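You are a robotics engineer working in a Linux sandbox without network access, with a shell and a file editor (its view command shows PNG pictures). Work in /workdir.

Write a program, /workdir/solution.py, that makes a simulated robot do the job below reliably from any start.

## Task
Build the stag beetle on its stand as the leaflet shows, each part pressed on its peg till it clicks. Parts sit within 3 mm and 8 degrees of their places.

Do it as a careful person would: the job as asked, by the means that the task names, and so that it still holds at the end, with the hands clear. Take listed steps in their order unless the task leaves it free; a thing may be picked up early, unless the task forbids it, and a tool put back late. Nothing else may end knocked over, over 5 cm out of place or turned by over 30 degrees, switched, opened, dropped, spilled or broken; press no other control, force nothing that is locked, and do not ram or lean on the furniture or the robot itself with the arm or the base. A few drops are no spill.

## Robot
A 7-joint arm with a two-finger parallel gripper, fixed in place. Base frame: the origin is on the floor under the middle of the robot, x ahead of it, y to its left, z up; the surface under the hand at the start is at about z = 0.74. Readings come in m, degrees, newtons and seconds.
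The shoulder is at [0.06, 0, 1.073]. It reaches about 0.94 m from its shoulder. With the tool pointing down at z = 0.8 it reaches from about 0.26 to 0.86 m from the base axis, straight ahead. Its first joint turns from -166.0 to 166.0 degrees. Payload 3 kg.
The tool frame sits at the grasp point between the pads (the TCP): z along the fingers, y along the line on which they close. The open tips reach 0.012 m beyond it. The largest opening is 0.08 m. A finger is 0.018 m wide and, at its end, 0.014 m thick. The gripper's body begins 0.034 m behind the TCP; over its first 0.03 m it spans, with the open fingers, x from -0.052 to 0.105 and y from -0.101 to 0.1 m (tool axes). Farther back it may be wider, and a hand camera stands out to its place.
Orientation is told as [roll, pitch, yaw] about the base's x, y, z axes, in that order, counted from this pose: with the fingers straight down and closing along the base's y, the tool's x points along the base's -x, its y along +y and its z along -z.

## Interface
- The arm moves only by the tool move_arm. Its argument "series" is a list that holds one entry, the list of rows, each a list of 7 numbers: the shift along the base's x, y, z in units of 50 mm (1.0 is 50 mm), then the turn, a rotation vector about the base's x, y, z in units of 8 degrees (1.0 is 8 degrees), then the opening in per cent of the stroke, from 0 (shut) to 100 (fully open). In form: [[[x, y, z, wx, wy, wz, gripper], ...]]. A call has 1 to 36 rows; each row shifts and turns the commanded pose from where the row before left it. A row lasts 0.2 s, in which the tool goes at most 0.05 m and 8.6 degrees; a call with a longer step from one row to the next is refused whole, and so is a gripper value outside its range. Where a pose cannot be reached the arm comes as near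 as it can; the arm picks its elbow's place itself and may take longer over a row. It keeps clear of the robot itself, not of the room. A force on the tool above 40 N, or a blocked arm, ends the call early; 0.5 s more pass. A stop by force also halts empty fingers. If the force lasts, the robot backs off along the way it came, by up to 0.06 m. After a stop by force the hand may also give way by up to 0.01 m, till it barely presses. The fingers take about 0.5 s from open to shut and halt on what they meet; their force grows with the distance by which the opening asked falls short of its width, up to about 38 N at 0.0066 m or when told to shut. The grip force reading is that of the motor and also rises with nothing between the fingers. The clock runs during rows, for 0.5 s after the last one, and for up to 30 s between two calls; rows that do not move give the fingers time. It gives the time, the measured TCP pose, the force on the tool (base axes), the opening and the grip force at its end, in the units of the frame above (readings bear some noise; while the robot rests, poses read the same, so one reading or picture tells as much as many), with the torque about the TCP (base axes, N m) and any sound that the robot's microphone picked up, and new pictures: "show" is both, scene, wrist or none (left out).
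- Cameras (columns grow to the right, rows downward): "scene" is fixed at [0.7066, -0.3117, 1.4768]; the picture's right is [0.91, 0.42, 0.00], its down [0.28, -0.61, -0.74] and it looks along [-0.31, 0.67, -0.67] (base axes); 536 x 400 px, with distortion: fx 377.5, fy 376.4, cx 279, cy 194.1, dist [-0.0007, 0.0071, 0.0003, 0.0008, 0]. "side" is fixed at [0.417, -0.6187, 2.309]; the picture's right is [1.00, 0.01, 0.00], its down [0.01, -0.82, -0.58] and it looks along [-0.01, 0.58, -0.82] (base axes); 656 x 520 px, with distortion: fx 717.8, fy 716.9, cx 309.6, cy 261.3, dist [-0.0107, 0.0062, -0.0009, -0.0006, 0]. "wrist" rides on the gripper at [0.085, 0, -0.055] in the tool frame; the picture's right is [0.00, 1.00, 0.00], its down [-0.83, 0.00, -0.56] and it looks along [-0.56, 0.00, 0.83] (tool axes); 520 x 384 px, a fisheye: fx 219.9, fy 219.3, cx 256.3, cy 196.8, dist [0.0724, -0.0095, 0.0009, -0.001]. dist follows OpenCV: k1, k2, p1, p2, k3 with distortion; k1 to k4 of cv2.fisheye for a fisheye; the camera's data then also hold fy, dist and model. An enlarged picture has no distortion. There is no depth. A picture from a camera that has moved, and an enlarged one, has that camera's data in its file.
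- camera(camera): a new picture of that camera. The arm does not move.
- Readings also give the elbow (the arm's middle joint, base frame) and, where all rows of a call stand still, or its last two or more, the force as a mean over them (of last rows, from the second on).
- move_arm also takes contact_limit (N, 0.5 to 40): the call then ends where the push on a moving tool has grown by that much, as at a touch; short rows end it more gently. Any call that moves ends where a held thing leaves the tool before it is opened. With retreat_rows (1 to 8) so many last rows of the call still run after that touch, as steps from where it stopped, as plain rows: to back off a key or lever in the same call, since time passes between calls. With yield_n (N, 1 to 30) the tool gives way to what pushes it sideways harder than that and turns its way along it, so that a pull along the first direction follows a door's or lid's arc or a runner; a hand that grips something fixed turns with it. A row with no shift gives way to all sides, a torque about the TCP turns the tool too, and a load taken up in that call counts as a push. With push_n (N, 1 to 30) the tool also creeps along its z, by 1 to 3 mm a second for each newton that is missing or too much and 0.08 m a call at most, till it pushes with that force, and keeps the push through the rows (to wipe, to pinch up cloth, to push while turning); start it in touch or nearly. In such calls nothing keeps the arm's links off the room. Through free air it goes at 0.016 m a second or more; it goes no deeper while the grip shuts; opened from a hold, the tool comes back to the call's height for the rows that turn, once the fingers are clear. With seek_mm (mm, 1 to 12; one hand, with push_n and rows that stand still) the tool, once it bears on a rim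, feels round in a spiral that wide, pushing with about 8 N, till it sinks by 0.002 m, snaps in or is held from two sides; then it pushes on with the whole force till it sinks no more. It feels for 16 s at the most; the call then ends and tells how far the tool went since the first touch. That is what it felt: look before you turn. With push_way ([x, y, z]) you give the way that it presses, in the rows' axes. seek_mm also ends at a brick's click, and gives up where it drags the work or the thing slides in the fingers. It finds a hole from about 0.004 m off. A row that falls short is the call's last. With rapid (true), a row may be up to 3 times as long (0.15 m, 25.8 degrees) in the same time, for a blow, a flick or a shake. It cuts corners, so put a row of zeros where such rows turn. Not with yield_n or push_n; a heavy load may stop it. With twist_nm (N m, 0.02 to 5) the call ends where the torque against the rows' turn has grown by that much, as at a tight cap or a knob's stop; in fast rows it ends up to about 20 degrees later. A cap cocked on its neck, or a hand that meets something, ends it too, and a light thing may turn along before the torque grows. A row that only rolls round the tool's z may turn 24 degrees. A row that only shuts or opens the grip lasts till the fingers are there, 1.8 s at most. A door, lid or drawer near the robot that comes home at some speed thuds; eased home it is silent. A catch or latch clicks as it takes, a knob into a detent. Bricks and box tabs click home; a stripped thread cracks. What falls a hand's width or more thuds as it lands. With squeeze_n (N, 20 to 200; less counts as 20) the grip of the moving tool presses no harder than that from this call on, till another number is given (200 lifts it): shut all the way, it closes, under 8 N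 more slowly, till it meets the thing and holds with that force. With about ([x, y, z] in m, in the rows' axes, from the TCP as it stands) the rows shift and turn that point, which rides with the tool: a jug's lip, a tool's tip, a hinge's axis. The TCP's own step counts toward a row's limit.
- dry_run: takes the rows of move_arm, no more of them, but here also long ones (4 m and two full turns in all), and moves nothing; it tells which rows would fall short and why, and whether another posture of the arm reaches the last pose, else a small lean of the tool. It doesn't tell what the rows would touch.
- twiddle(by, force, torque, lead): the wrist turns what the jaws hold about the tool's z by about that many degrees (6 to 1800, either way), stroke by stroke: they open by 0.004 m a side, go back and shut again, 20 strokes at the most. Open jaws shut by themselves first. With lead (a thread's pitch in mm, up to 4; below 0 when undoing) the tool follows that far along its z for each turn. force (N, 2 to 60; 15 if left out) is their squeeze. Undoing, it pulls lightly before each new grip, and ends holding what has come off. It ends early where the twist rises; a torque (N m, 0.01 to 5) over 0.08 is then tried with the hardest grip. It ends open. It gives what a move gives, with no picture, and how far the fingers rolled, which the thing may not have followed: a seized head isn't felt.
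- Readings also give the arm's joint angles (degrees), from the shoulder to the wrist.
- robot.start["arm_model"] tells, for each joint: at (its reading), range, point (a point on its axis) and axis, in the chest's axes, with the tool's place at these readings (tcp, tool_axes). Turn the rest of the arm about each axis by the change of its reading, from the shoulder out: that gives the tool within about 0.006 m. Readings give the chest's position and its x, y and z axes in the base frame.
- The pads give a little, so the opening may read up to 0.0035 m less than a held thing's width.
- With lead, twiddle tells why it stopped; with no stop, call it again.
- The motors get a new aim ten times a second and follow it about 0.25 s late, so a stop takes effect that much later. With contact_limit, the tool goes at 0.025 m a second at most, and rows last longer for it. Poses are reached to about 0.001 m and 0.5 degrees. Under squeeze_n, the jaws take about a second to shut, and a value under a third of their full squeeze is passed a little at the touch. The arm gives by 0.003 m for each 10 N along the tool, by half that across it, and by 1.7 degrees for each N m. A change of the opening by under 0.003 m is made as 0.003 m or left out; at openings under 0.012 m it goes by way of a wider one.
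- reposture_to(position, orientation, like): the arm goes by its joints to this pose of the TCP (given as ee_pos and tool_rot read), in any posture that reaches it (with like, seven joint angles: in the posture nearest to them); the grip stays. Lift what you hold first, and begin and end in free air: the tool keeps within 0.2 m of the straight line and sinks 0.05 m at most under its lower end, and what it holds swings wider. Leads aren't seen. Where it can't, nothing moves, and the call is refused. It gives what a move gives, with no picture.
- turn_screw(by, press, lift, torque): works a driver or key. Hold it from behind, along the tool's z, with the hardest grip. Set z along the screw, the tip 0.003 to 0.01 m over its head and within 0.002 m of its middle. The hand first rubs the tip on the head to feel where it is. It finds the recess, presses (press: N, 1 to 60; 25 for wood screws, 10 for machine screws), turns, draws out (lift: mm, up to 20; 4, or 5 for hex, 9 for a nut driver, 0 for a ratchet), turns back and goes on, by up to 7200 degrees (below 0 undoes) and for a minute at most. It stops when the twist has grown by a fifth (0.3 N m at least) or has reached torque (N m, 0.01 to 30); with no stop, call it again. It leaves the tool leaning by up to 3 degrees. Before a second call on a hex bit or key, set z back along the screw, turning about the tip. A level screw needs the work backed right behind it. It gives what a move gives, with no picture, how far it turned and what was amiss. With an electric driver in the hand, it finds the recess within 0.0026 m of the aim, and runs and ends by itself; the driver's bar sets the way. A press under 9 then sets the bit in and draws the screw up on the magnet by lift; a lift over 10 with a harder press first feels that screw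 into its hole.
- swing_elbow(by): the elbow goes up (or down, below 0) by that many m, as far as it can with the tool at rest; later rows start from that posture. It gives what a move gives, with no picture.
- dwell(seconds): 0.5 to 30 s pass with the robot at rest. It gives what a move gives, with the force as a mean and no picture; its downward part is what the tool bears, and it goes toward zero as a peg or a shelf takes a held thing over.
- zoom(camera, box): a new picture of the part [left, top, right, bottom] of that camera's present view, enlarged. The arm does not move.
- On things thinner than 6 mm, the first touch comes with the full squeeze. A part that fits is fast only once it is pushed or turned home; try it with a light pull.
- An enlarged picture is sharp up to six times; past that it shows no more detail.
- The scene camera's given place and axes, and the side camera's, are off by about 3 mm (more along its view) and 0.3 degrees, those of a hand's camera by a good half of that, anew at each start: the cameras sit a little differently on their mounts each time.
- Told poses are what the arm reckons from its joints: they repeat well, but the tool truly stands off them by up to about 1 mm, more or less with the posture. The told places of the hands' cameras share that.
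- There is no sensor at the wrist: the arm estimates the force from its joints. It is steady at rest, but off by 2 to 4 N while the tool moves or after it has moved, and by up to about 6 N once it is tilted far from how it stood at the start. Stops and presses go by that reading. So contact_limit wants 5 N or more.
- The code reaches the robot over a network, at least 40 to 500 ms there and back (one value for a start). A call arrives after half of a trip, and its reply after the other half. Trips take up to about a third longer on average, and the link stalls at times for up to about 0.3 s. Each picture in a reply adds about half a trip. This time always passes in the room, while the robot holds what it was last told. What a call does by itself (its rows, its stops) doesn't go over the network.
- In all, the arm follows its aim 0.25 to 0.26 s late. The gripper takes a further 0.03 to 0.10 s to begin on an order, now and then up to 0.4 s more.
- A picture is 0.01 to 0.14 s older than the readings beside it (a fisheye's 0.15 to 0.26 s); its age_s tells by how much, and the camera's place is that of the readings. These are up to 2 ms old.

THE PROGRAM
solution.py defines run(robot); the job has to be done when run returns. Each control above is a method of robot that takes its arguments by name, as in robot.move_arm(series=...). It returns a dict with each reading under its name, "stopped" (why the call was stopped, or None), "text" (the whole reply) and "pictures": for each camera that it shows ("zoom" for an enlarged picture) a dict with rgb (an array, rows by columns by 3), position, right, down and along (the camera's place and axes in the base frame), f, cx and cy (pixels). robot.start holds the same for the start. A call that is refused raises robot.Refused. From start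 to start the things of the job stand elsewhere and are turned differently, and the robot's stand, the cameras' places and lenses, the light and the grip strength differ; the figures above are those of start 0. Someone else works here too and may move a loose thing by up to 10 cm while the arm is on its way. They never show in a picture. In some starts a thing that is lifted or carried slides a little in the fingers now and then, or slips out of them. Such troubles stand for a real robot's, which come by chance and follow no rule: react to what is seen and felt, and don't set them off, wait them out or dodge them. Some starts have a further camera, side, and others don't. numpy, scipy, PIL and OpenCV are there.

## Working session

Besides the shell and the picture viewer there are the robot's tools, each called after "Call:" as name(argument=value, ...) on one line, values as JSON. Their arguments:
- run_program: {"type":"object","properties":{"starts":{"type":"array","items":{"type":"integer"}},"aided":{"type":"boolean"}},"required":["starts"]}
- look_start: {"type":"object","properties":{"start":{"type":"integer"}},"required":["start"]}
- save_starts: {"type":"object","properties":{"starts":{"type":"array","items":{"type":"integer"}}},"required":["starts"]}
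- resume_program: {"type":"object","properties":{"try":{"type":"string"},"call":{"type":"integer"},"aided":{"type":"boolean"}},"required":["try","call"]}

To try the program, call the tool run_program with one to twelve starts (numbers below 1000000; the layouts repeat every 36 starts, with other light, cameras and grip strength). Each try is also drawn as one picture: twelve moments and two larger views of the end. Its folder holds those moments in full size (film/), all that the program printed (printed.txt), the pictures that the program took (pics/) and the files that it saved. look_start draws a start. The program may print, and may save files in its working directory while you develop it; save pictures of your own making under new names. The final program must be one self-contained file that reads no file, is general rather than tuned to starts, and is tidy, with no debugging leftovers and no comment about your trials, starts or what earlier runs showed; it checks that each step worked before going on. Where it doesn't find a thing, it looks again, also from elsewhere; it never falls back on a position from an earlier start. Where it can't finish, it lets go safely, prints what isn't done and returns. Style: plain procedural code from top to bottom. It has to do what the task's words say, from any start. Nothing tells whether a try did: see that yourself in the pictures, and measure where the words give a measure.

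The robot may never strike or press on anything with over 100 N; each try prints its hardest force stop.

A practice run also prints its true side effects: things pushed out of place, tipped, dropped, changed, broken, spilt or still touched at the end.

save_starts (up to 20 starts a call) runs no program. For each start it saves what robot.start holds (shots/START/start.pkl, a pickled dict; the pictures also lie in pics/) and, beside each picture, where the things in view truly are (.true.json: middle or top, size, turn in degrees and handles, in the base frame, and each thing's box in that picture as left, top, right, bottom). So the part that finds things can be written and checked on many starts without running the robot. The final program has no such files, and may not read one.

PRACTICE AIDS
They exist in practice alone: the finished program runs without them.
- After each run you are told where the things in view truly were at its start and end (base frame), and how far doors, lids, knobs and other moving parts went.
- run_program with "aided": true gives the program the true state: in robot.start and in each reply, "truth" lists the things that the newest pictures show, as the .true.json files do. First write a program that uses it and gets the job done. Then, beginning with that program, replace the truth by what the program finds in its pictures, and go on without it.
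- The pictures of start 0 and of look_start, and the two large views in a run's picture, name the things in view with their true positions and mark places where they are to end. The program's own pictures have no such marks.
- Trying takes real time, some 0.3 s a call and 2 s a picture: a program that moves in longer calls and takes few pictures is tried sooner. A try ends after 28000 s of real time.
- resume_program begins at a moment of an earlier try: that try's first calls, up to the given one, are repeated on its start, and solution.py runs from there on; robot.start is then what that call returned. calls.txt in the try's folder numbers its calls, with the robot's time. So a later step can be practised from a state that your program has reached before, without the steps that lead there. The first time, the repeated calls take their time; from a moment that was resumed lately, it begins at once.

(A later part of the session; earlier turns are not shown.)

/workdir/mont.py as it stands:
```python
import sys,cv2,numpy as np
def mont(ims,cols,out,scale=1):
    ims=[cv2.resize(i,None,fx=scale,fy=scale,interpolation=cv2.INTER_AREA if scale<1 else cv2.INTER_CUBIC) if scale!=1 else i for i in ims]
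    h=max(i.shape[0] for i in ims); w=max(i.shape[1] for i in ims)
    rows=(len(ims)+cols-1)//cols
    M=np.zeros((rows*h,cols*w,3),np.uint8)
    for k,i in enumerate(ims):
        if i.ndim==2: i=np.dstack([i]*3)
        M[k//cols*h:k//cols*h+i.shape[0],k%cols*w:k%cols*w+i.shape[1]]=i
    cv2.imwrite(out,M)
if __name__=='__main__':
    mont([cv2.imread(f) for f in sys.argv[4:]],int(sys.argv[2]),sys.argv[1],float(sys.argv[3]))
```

Call:
run_program(starts=[7], aided=true)

```text
start 7: the program ran to its end; ended at 206 s after 132 calls; force stops 1, the hardest at 40 N; side effects: none; picture: runs/007_start7/film.png
truly, at the start (base frame, m): beetle stand middle [0.507, 0.122, 0.762], turned -91.0 degrees; beetle abdomen middle [0.469, -0.246, 0.751], turned -75.0 degrees; beetle thorax middle [0.374, 0.509, 0.759], turned 143.0 degrees; neck shield middle [0.622, -0.198, 0.754], turned 113.0 degrees; beetle head middle [0.476, 0.513, 0.752], turned 27.0 degrees; name plate middle [0.387, -0.27, 0.747], turned 114.0 degrees; left front leg middle [0.518, 0.253, 0.746], turned -82.0 degrees; left middle leg middle [0.429, 0.379, 0.746], turned -80.0 degrees; left hind leg middle [0.39, 0.275, 0.746], turned -120.0 degrees; left jaw middle [0.719, 0.408, 0.746], turned -104.0 degrees; left feeler middle [0.556, 0.406, 0.746], turned -78.0 degrees; left wing middle [0.621, 0.281, 0.745], turned -93.0 degrees; left wing case middle [0.632, 0.444, 0.748], turned 87.0 degrees; right front leg middle [0.527, 0.0, 0.746], turned -90.0 degrees; right middle leg middle [0.42, -0.133, 0.746], turned -77.0 degrees; right hind leg middle [0.39, -0.025, 0.746], turned -51.0 degrees
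truly, at the end (base frame, m): beetle stand middle [0.507, 0.122, 0.762], turned -91.0 degrees; beetle abdomen middle [0.469, -0.246, 0.751], turned -75.0 degrees; beetle thorax middle [0.374, 0.509, 0.759], turned 143.0 degrees; neck shield middle [0.622, -0.198, 0.754], turned 113.0 degrees; beetle head middle [0.476, 0.513, 0.752], turned 27.0 degrees; name plate middle [0.387, -0.27, 0.747], turned 114.0 degrees; left front leg middle [0.518, 0.253, 0.746], turned -82.0 degrees; left middle leg middle [0.429, 0.379, 0.746], turned -80.0 degrees; left hind leg middle [0.39, 0.275, 0.746], turned -120.0 degrees; left jaw middle [0.719, 0.408, 0.746], turned -104.0 degrees; left feeler middle [0.556, 0.406, 0.746], turned -78.0 degrees; left wing middle [0.621, 0.281, 0.745], turned -93.0 degrees; left wing case middle [0.632, 0.444, 0.748], turned 87.0 degrees; right front leg middle [0.527, 0.0, 0.746], turned -90.0 degrees; right middle leg middle [0.42, -0.133, 0.746], turned -77.0 degrees; right hind leg middle [0.39, -0.025, 0.746], turned -51.0 degrees
STOP t: 164.3
ee_pos: [0.6854, 0.416, 0.8565]
tool_rot: [-0.7, 7.8, -0.4]
wrist_force: [0.0, 0.2, 0.6]
mean force: [1.55, -1.83, -2.05]
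torque: [-0.06, -0.05, 0.14]
grip_width: 0.0801
grasp_force: 0.0
joint angles: [55.1, 64.9, -41.6, 58.5, 41.9, 76.7, 17.6]
elbow: [0.283, 0.2251, 1.151]
joints allow a turn about the tool's z of: [100.0, -240.0]
the wrist leant on something, up to 56 N
chest position: [-0.0002, 0.0001, 1.0729]
chest axes: [[1.0, 0.0, 0.0], [0.0, 1.0, 0.0], [0.0, 0.0, 1.0]]
hardest press of base, trunk or arm so far: 38 N
stops so far: 1
stopped in row 6: the arm was blocked (hand on something outside); the commanded pose is now the measured one
STOP t: 168.6
ee_pos: [0.6615, 0.3953, 0.8492]
tool_rot: [-1.1, -8.4, 35.7]
wrist_force: [-0.7, 0.7, -1.5]
torque: [-0.15, -0.08, -0.03]
grip_width: 0.0801
grasp_force: 0.1
joint angles: [64.9, 50.2, -38.1, 90.9, 40.0, 44.0, -24.3]
elbow: [0.2269, 0.2359, 1.226]
joints allow a turn about the tool's z of: [150.0, -230.0]
chest position: [-0.0002, 0.0001, 1.0729]
chest axes: [[1.0, 0.0, 0.0001], [0.0, 1.0, 0.0], [-0.0001, 0.0, 1.0]]
hardest press of base, trunk or arm so far: 38 N
stops so far: 2, the hardest at 40 N
stopped in row 7: the force on the tool passed its limit at 40 N (the readings are from after the stop); the commanded pose is now the measured one
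```

```bash
cd /workdir; python3 - <<'E'
import pickle,cv2
from mont import mont
L=pickle.load(open('runs/007_start7/log.pkl','rb'))
im=[l[1]['pictures']['zoom']['rgb'][:,:,::-1] for l in L]
print([l[0] for l in L])
mont(im[:12],4,'v/a.png',0.75)
mont(im[12:24],4,'v/b.png',0.9)
mont(im[24:36],4,'v/c.png',0.9)
mont(im[36:48],4,'v/d.png',0.9)
mont(im[48:60],4,'v/e.png',0.9)
E
```

```text
['stand', 'stand', 'stand', 'stand', 'stand', 'stand', 'stand', 'stand', 'stand', 'stand', 'stand', 'stand', 'right front leg', 'right front leg', 'right front leg', 'right front leg', 'right hind leg', 'right hind leg', 'right hind leg', 'right hind leg', 'right middle leg', 'right middle leg', 'right middle leg', 'right middle leg', 'beetle abdomen', 'beetle abdomen', 'beetle abdomen', 'beetle abdomen', 'name plate', 'name plate', 'name plate', 'name plate', 'neck shield', 'neck shield', 'neck shield', 'neck shield', 'left wing', 'left wing', 'left wing', 'left wing', 'left feeler', 'left feeler', 'left feeler', 'left feeler', 'left wing case', 'left wing case', 'left wing case', 'left wing case', 'left jaw', 'left jaw', 'left jaw', 'left jaw', 'beetle head', 'beetle head', 'beetle head', 'beetle head', 'beetle thorax', 'beetle thorax', 'beetle thorax', 'beetle thorax']
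```

View /workdir/v/a.png

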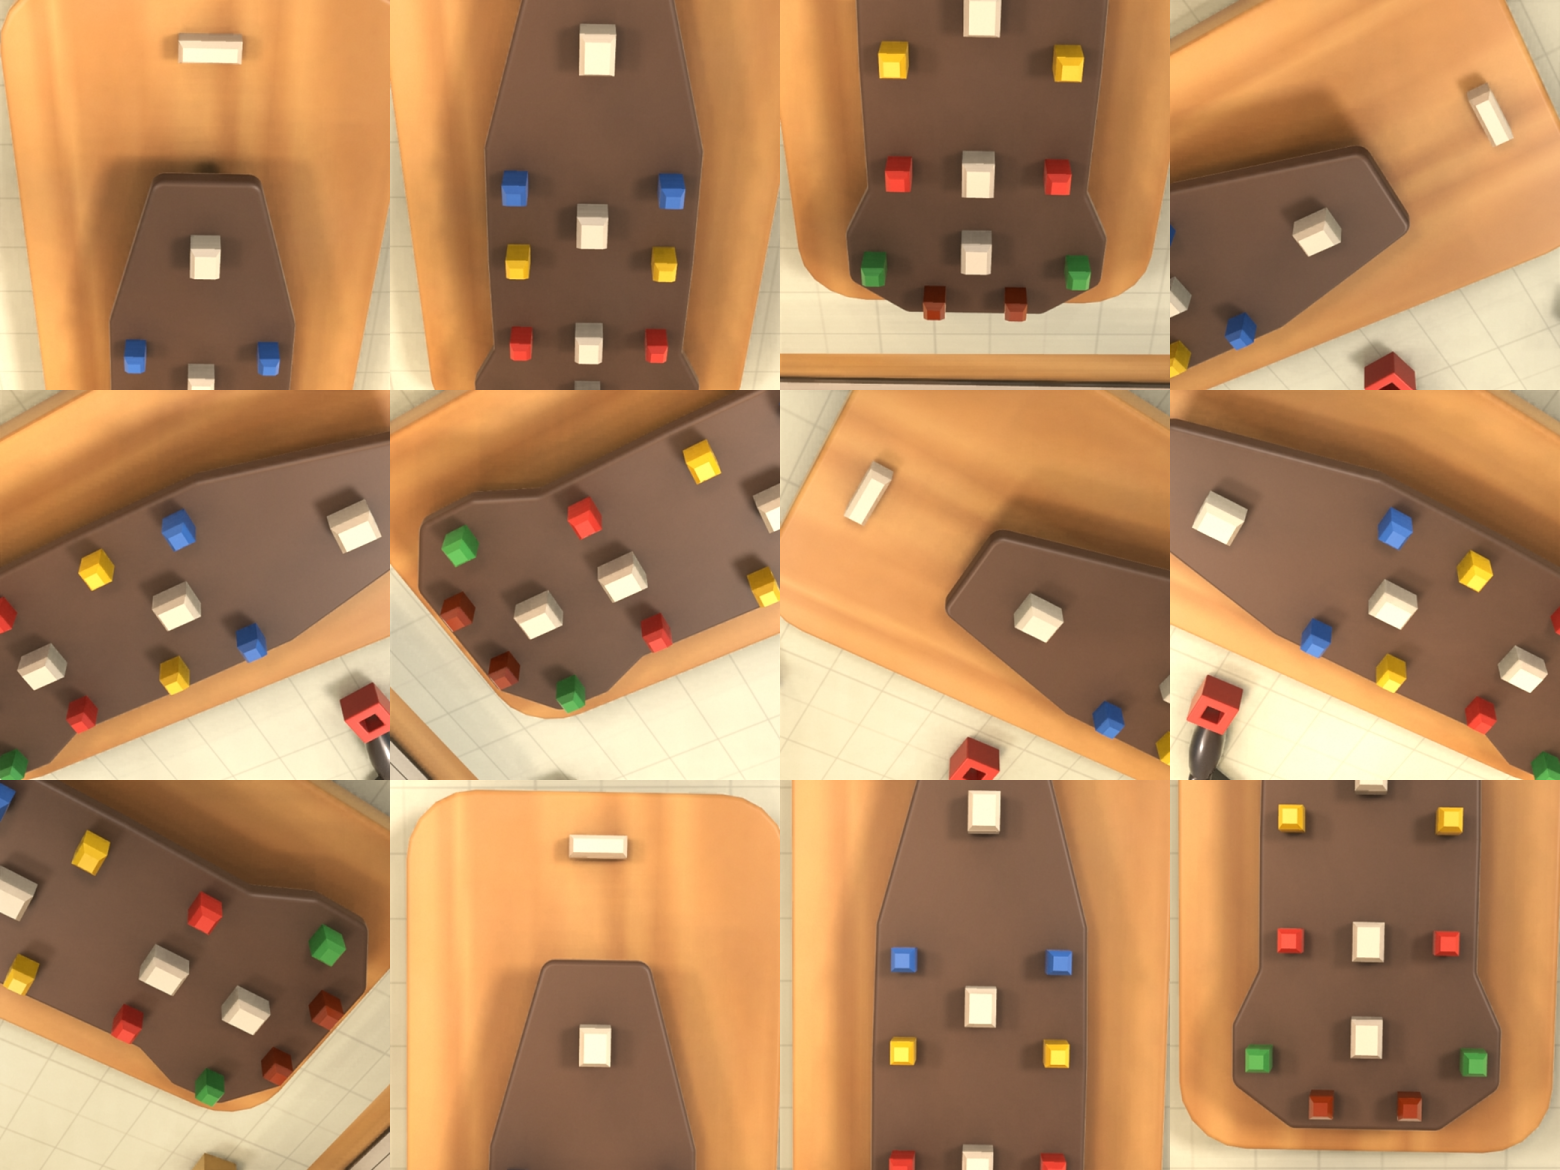

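View /workdir/v/b.png

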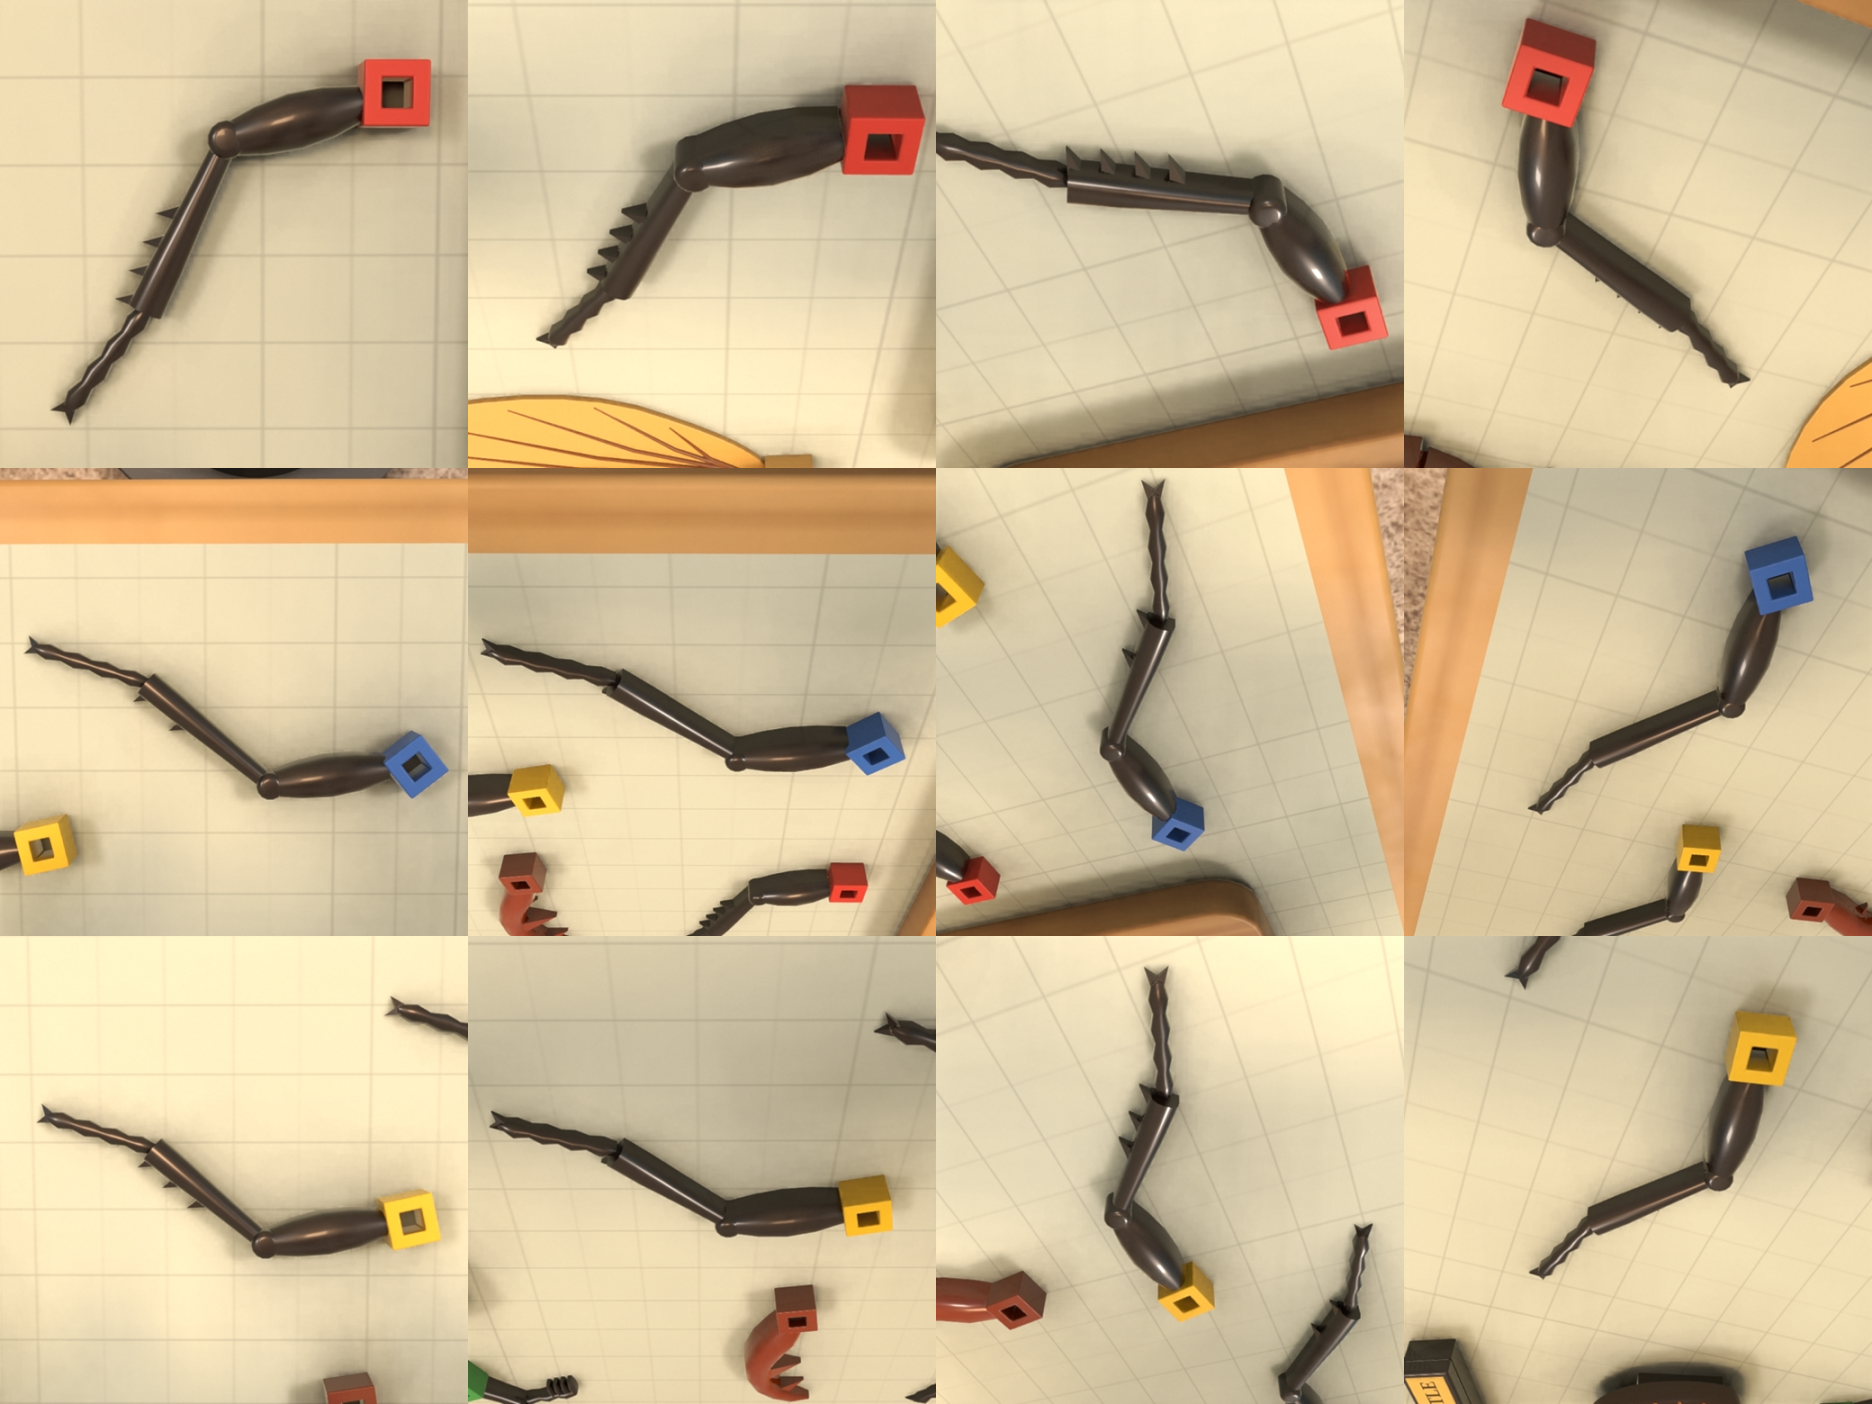

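View /workdir/v/c.png

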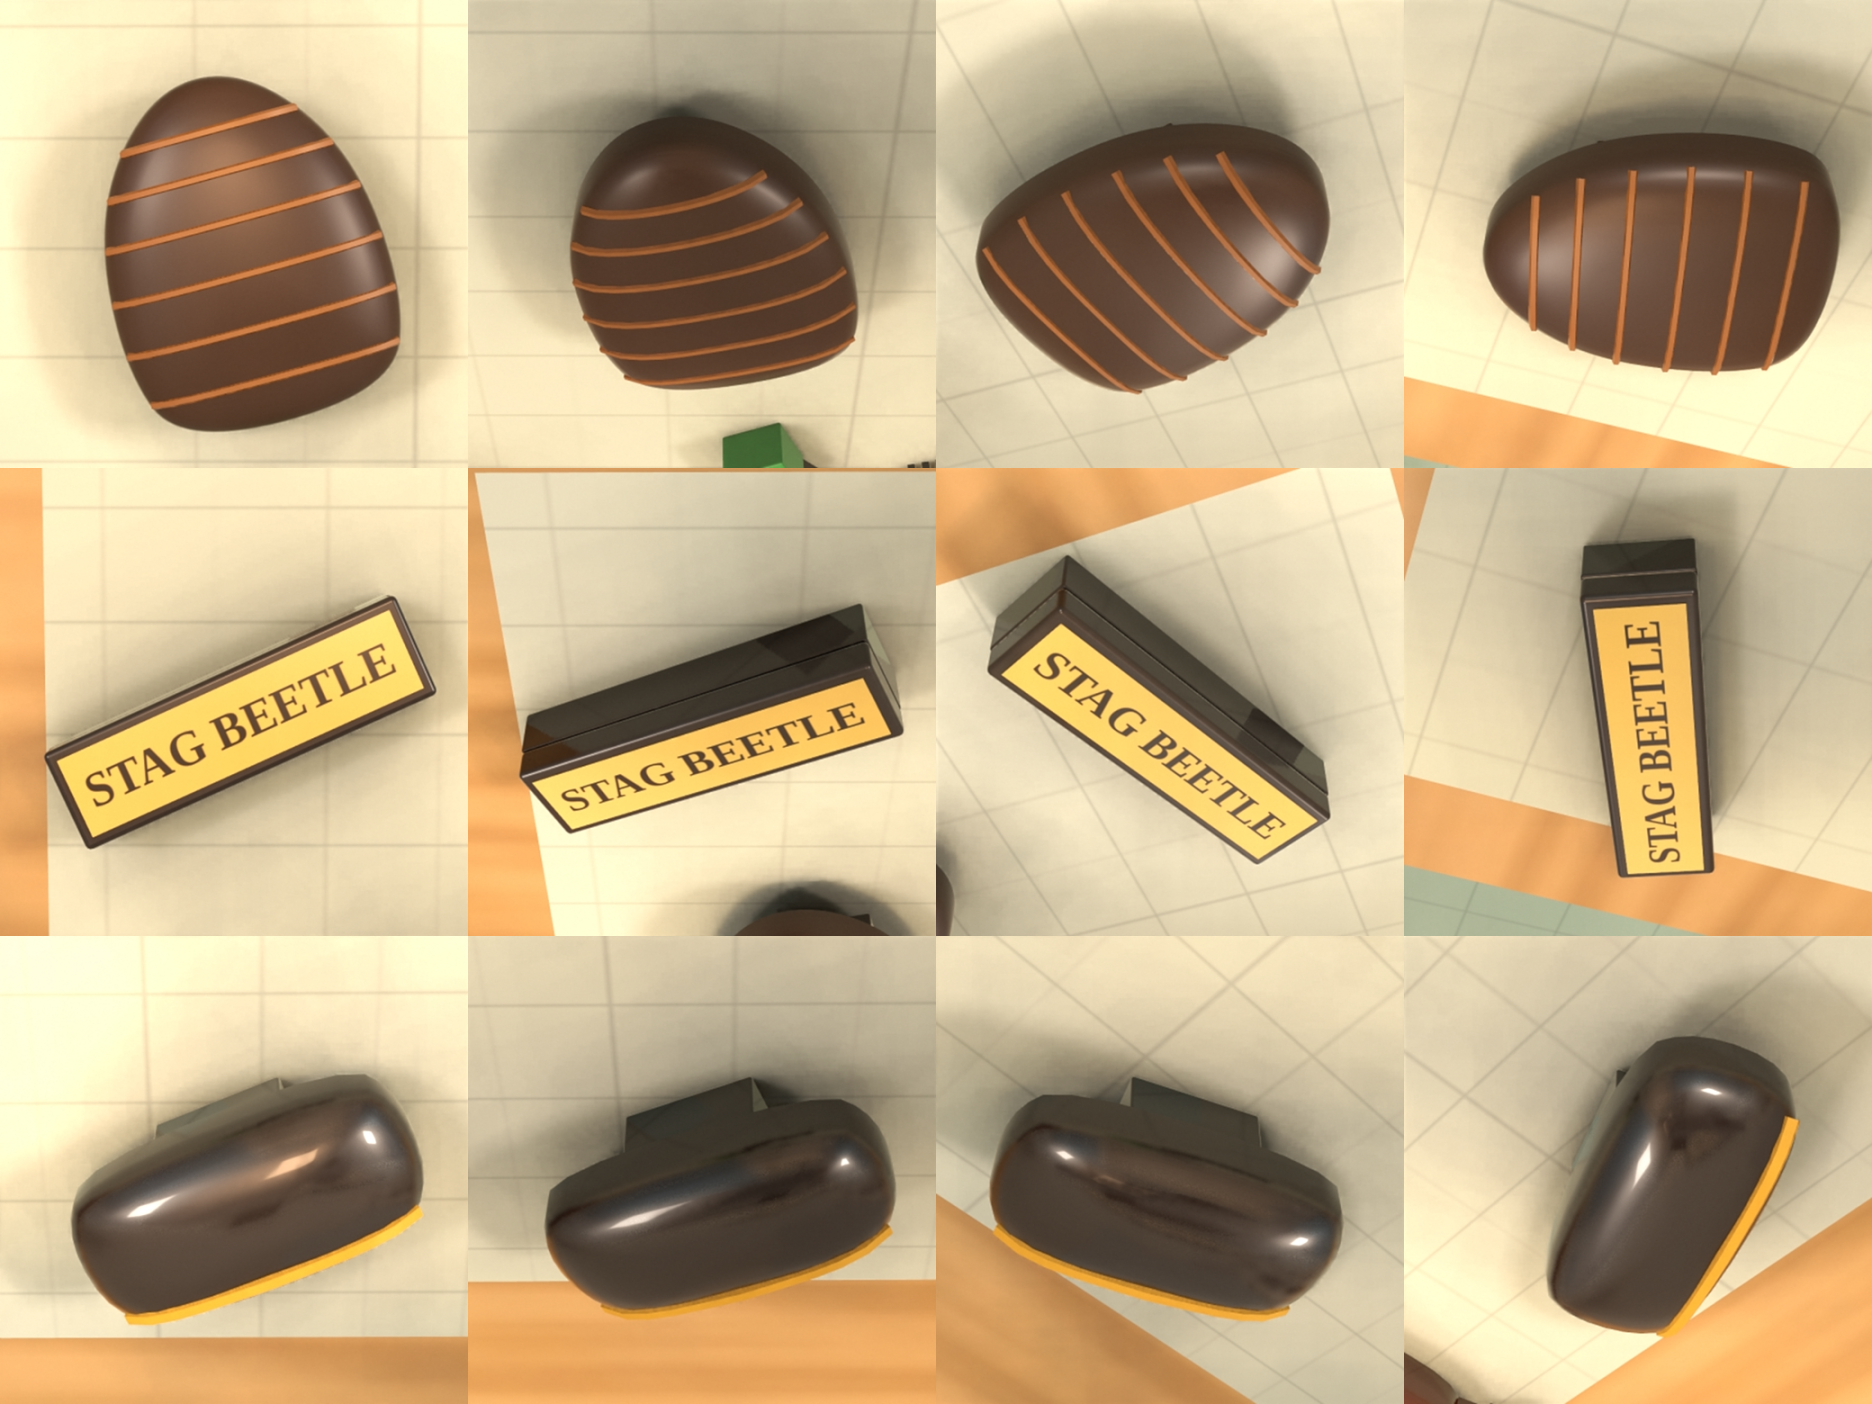

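View /workdir/v/d.png

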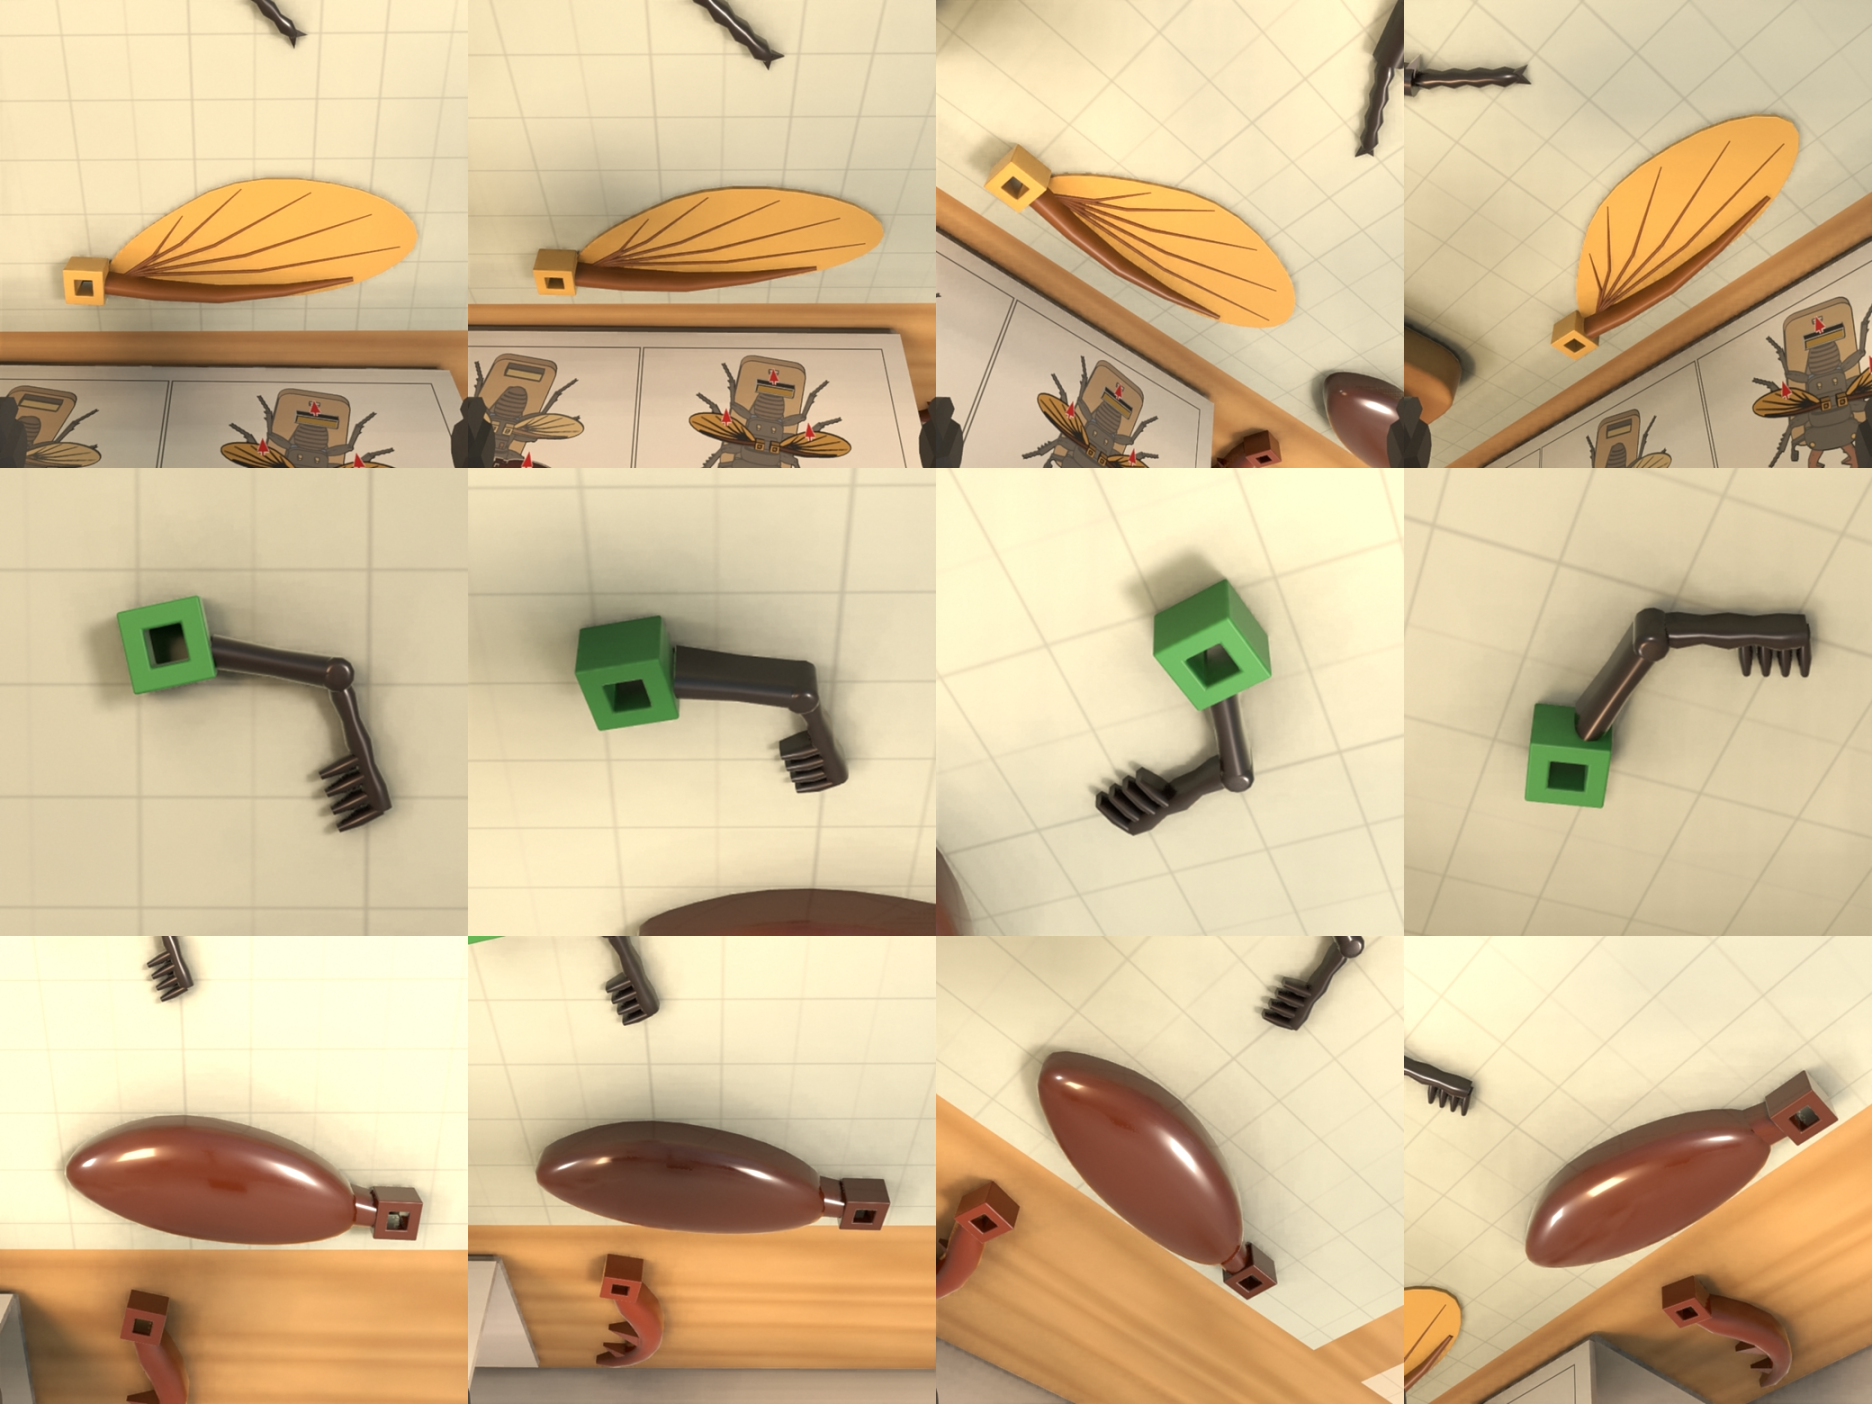

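View /workdir/v/e.png

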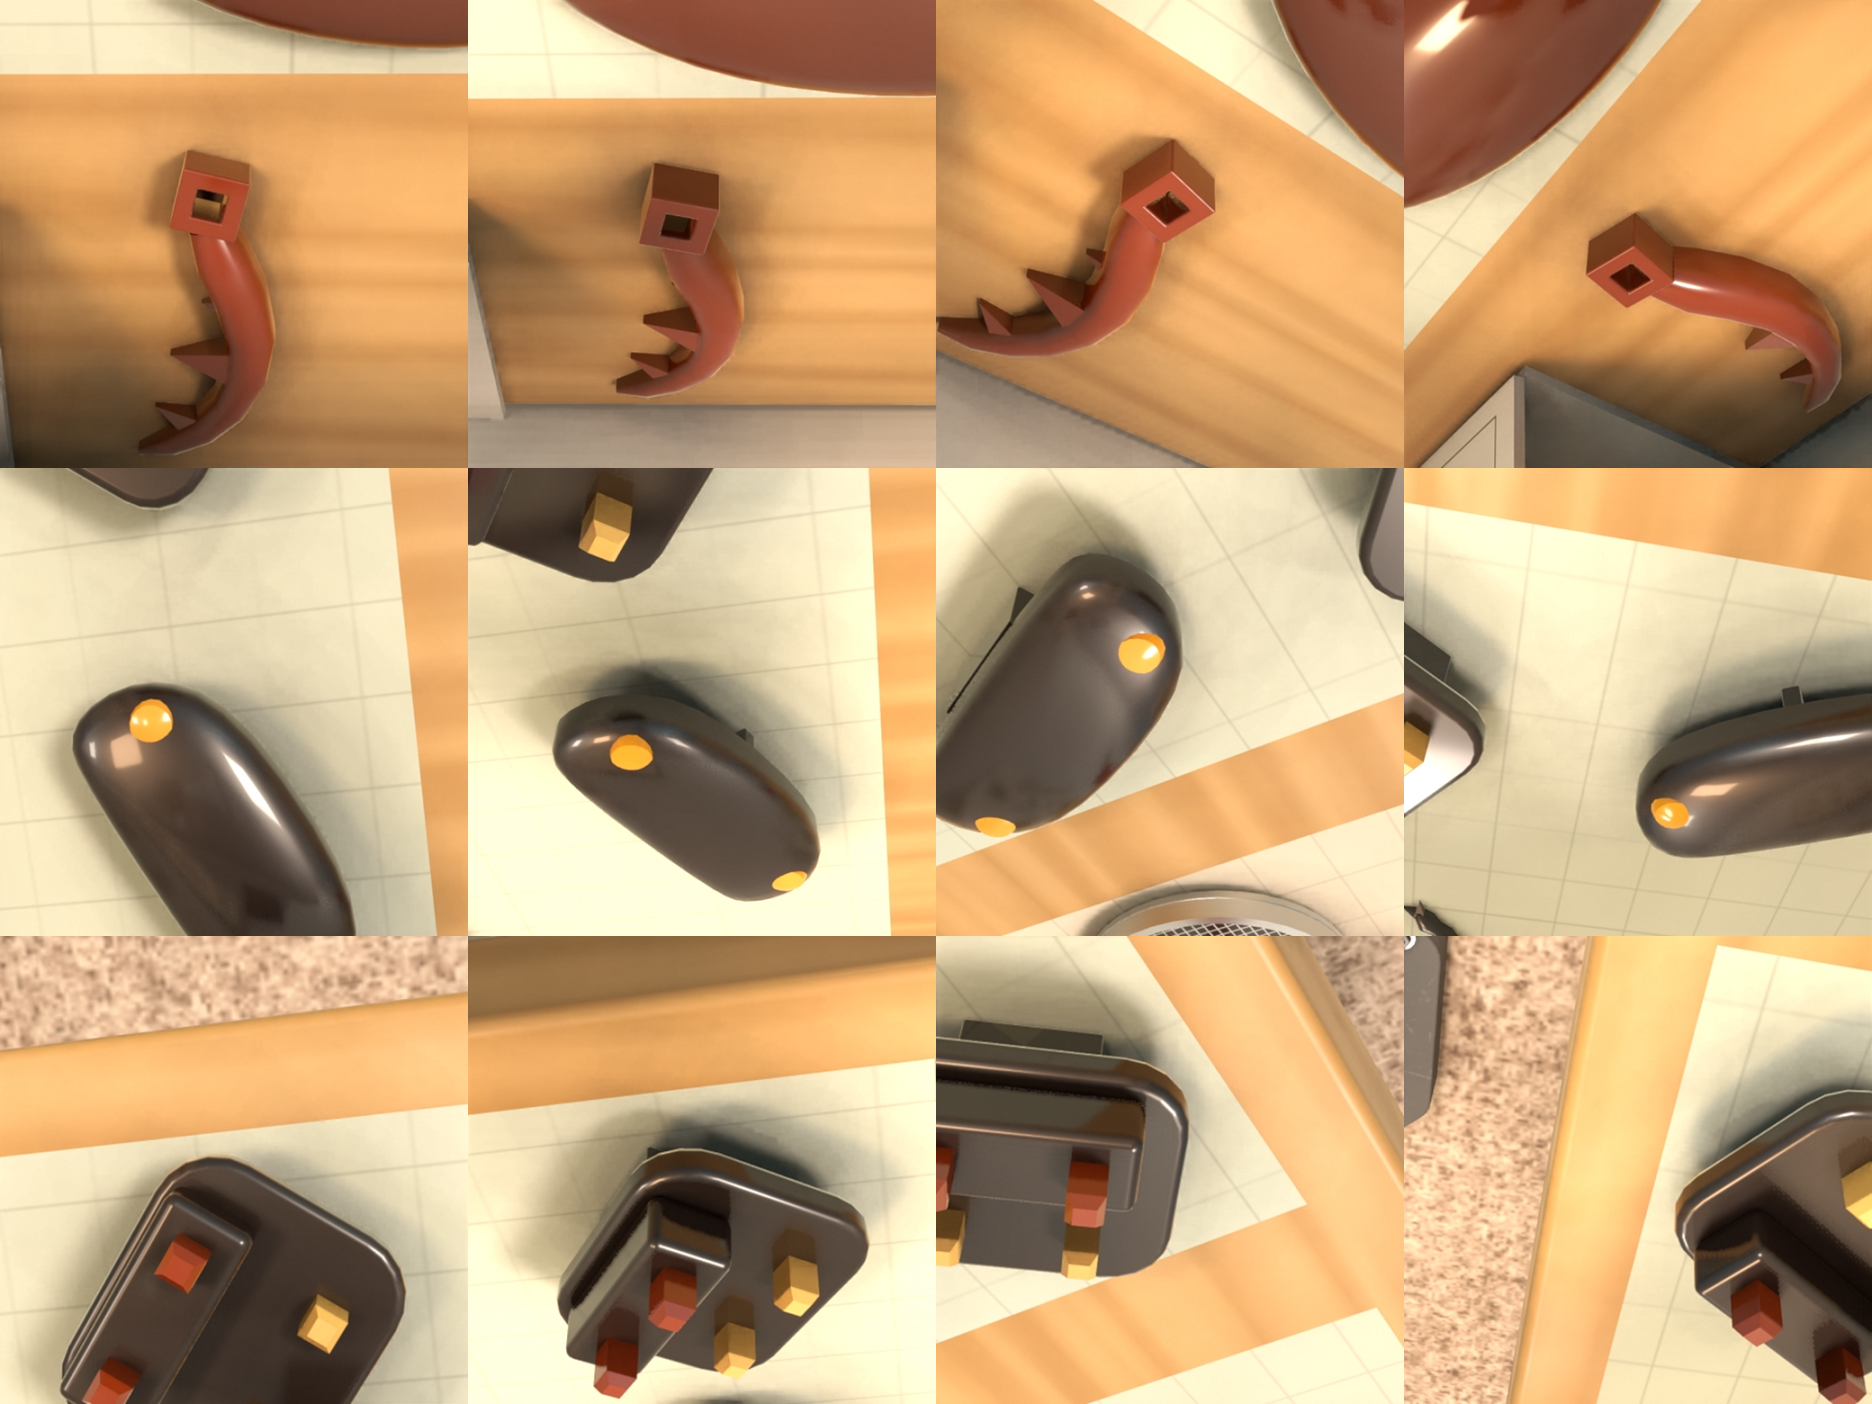

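```bash
cd /workdir; cat > geo.py <<'E'
import numpy as np, cv2, pickle
from scipy.spatial.transform import Rotation as Rot
from scipy.spatial import ConvexHull
from scipy.optimize import least_squares
from scipy.ndimage import map_coordinates, gaussian_filter1d
from mont import mont
R0=np.diag([-1.,1,-1])
def rz(a): return Rot.from_euler('z',a,degrees=True).as_matrix()
def rmat(rpy): return Rot.from_euler('xyz',rpy,degrees=True).as_matrix()@R0
def camera(pic,err=np.zeros(6)):
    A=np.array([pic['right'],pic['down'],pic['along']]).T
    u,_,v=np.linalg.svd(A);A=u@v
    c=dict(pic); c['p']=np.array(pic['position'])+A@err[:3]*1e-3; c['A']=A@Rot.from_rotvec(err[3:6],degrees=True).as_matrix(); return c
def proj(c,P):
    Q=(np.asarray(P,float)-c['p'])@c['A']; x,y,z=Q[...,0],Q[...,1],Q[...,2]
    if c.get('model')=='fisheye':
        r=np.hypot(x,y)+1e-12; t=np.arctan2(r,z); k=c['dist']; td=t*(1+k[0]*t**2+k[1]*t**4+k[2]*t**6+k[3]*t**8)
        return np.stack([c['cx']+c['f']*td*x/r,c['cy']+c['fy']*td*y/r],-1)
    return np.stack([c['cx']+c['f']*x/z,c['cy']+c.get('fy',c['f'])*y/z],-1)
def ray(c,uv):
    uv=np.asarray(uv,float); d=np.stack([(uv[...,0]-c['cx'])/c['f'],(uv[...,1]-c['cy'])/c.get('fy',c['f']),np.ones(uv.shape[:-1])],-1)@c['A'].T
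    return d/np.linalg.norm(d,axis=-1,keepdims=True)
def onplane(c,uv,z):
    d=ray(c,uv); return c['p']+d*((z-c['p'][2])/d[...,2])[...,None]
def ortho(c,o,yaw,z,xr,yr,res):
    xs=np.arange(xr[0],xr[1],res);ys=np.arange(yr[1],yr[0],-res)
    X,Y=np.meshgrid(xs,ys);P=np.stack([X,Y,0*X+z],-1)*1e-3@rz(yaw).T+[o[0],o[1],0.74]
    uv=proj(c,P).astype(np.float32); im=cv2.remap(np.ascontiguousarray(c['rgb'][:,:,::-1]),uv[...,0],uv[...,1],cv2.INTER_CUBIC)
    return im
def grid(im,xr,yr,res,st=10):
    o=im.copy()
    for x in range(int(np.ceil(xr[0]/st))*st,int(xr[1]),st):
        u=int(round((x-xr[0])/res)); cv2.line(o,(u,0),(u,10000),(255,80,0),1); cv2.putText(im,str(x),(u+2,12),0,0.4,(200,0,0));cv2.putText(o,str(x),(u+2,12),0,0.4,(200,0,0))
    for y in range(int(np.ceil(yr[0]/st))*st,int(yr[1]),st):
        v=int(round((yr[1]-y)/res)); cv2.line(o,(0,v),(10000,v),(255,80,0),1); cv2.putText(im,str(y),(2,v-2),0,0.4,(200,0,0));cv2.putText(o,str(y),(2,v-2),0,0.4,(200,0,0))
    return cv2.addWeighted(im,.6,o,.4,0)
def logim(c):
    if 'L' not in c: c['L']=cv2.GaussianBlur(np.log(c['rgb'].astype(np.float32)+25),(0,0),0.8)
    return c['L']
def hull_samples(c,V,step):
    uv=proj(c,V); h=cv2.convexHull(uv.astype(np.float32),returnPoints=False)[:,0]
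    a,b=h,np.roll(h,-1); d=uv[b]-uv[a]; l=np.linalg.norm(d,axis=1)+1e-9; s=np.concatenate([[0],np.cumsum(l)])
    t=np.arange(step/2,s[-1],step); k=np.clip(np.searchsorted(s,t)-1,0,len(l)-1); f=(t-s[k])/l[k]
    n=np.stack([d[k,1],-d[k,0]],1)/l[k,None]
    if len(k) and np.mean(np.sum(n*(uv[a[k]]-uv.mean(0)),1))<0: n=-n
    return a[k],b[k],f,n
def hidden(c,P,eqs,skip,eps=2e-4):
    d=P-c['p']; out=np.zeros(len(P),bool)
    for j,E in enumerate(eqs):
        if E is None: continue
        den=d@E[:,:3].T; num=-(E[:,:3]@c['p']+E[:,3]+eps)
        with np.errstate(all='ignore'): t=num/den
        lo=np.where(den<0,t,-1e9).max(1); hi=np.where(den>0,t,1e9).min(1)
        out|=(lo<hi)&(lo<1)&(skip!=j)
    return out
def search(c,uv,n,rad):
    L=logim(c); s=np.arange(-rad-1,rad+1.01,0.5)
    q=(uv[:,None]+n[:,None]*s[None,:,None]).astype(np.float32)
    pr=cv2.remap(L,q[...,0],q[...,1],cv2.INTER_LINEAR,borderMode=cv2.BORDER_REPLICATE)
    pr=np.exp(pr/2)
    g=np.linalg.norm(pr[:,2:]-pr[:,:-2],axis=2); s=s[1:-1]
    w=g*np.exp(-0.5*(s/(rad*0.8))**2); k=np.clip(w.argmax(1),1,len(s)-2); i=np.arange(len(k))
    a,b,cc=g[i,k-1],g[i,k],g[i,k+1]; off=np.clip(0.5*(a-cc)/np.minimum(a-2*b+cc,-1e-6),-1,1)
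    ok=(b>=a)&(b>=cc)&(b>0.3)&(uv>4).all(1)&(uv<np.array(L.shape[1::-1])-5).all(1)
    return s[k]+off*0.5,ok
def fit(model,x0,cams,rads=(12,8,5,3,3),sig=None,step=4,draw=None,cols=4,scale=0.9,verbose=True):
    # model(x,i)-> (camera, list of vertex arrays, list of use flags)
    x=np.array(x0,float); x0=x.copy(); sig=np.full(len(x),5.) if sig is None else np.array(sig,float)
    for rad in rads:
        C=[]
        for i in range(len(cams)):
            c,Vs,use=model(x,i); c['L']=logim(cams[i])
            eqs=[]
            for V in Vs:
                try: eqs.append(ConvexHull(V).equations)
                except Exception: eqs.append(None)
            off=np.cumsum([0]+[len(V) for V in Vs]); A=[];B=[];F=[];N=[];J=[]
            for j,V in enumerate(Vs):
                if not use[j]: continue
                a,b,f,n=hull_samples(c,V,step);A.append(a+off[j]);B.append(b+off[j]);F.append(f);N.append(n);J.append(0*a+j)
            A,B,F,N,J=map(np.concatenate,(A,B,F,N,J)); W=np.vstack(Vs); P=W[A]+(W[B]-W[A])*F[:,None]
            vis=~hidden(c,P,eqs,J); uv=proj(c,P); d,ok=search(c,uv,N,rad); ok&=vis
            C.append((A[ok],B[ok],F[ok],N[ok],uv[ok]+N[ok]*d[ok,None],uv[vis]))
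        def res(x):
            r=[]
            for i,(A,B,F,N,q,_) in enumerate(C):
                c,Vs,use=model(x,i); W=np.vstack(Vs); r.append(np.sum((proj(c,W[A]+(W[B]-W[A])*F[:,None])-q)*N,1))
            return np.concatenate(r)
        for it in range(3):
            r=res(x); Jm=np.stack([(res(x+np.eye(len(x))[k]*1e-3)-r)/1e-3 for k in range(len(x))],1)
            w=1/(1+(r/(rad/4))**2)**2
            x=x-np.linalg.solve(Jm.T@(Jm*w[:,None])+np.diag(4/sig**2),Jm.T@(w*r)+4*(x-x0)/sig**2)
        if verbose: print(rad,len(r),np.median(np.abs(r)).round(3))
    if draw:
        ims=[]
        for i,cc in enumerate(C):
            im=np.ascontiguousarray(cams[i]['rgb'][:,:,::-1]).copy()
            for p in cc[5]: cv2.circle(im,(int(p[0]*16),int(p[1]*16)),12,(255,255,0),-1,cv2.LINE_AA,4)
            ims.append(im)
        mont(ims,cols,draw,scale)
    return x
def box(x,y,z0,z1,sx,sy): return np.array([[x+a*sx/2,y+b*sy/2,z] for a in(-1,1) for b in(-1,1) for z in(z0,z1)])
def peg(x,y,z0,h,sx,sy,cw,ch): return np.vstack([box(x,y,z0,z0+h-ch,sx,sy),box(x,y,z0+h,z0+h,sx-2*cw,sy-2*cw)[::2]])
def place(V,x,y,yaw,z=740): return (V@rz(yaw).T+[x,y,z])*1e-3
E
python3 - <<'E'
from geo import *
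L=pickle.load(open('runs/007_start7/log.pkl','rb'))
cs=[camera(l[1]['pictures']['zoom']) for l in L]
ims=[]
for k,(yr,z) in zip((9,10,11),(((-120,-20),20),((-50,50),42),((20,120),42))):
    xr=(-60,60); ims.append(grid(ortho(cs[k],(0.507,0.122),-91,z,xr,yr,0.2),xr,yr,0.2))
mont(ims,3,'v/a.png')
print(L[0][1]['pictures']['zoom'].keys(), L[0][2]['text'])
E
```

```text
dict_keys(['position', 'right', 'down', 'along', 'f', 'cx', 'cy', 'age_s', 'rgb']) t: 2.2
ee_pos: [0.4196, 0.122, 0.8875]
tool_rot: [-0.1, 0.2, 0.0]
wrist_force: [0.7, -0.1, -1.3]
mean force: [0.84, 0.25, -1.7]
torque: [0.04, 0.03, 0.09]
grip_width: 0.0801
grasp_force: 0.0
joint angles: [13.9, -7.4, 5.1, 159.8, 1.3, 27.8, 17.8]
elbow: [0.0981, 0.0169, 1.3968]
joints allow a turn about the tool's z of: [100.0, -230.0]
chest position: [-0.0002, 0.0001, 1.0729]
chest axes: [[1.0, 0.0, 0.0], [0.0, 1.0, 0.0], [0.0, 0.0, 1.0]]
```

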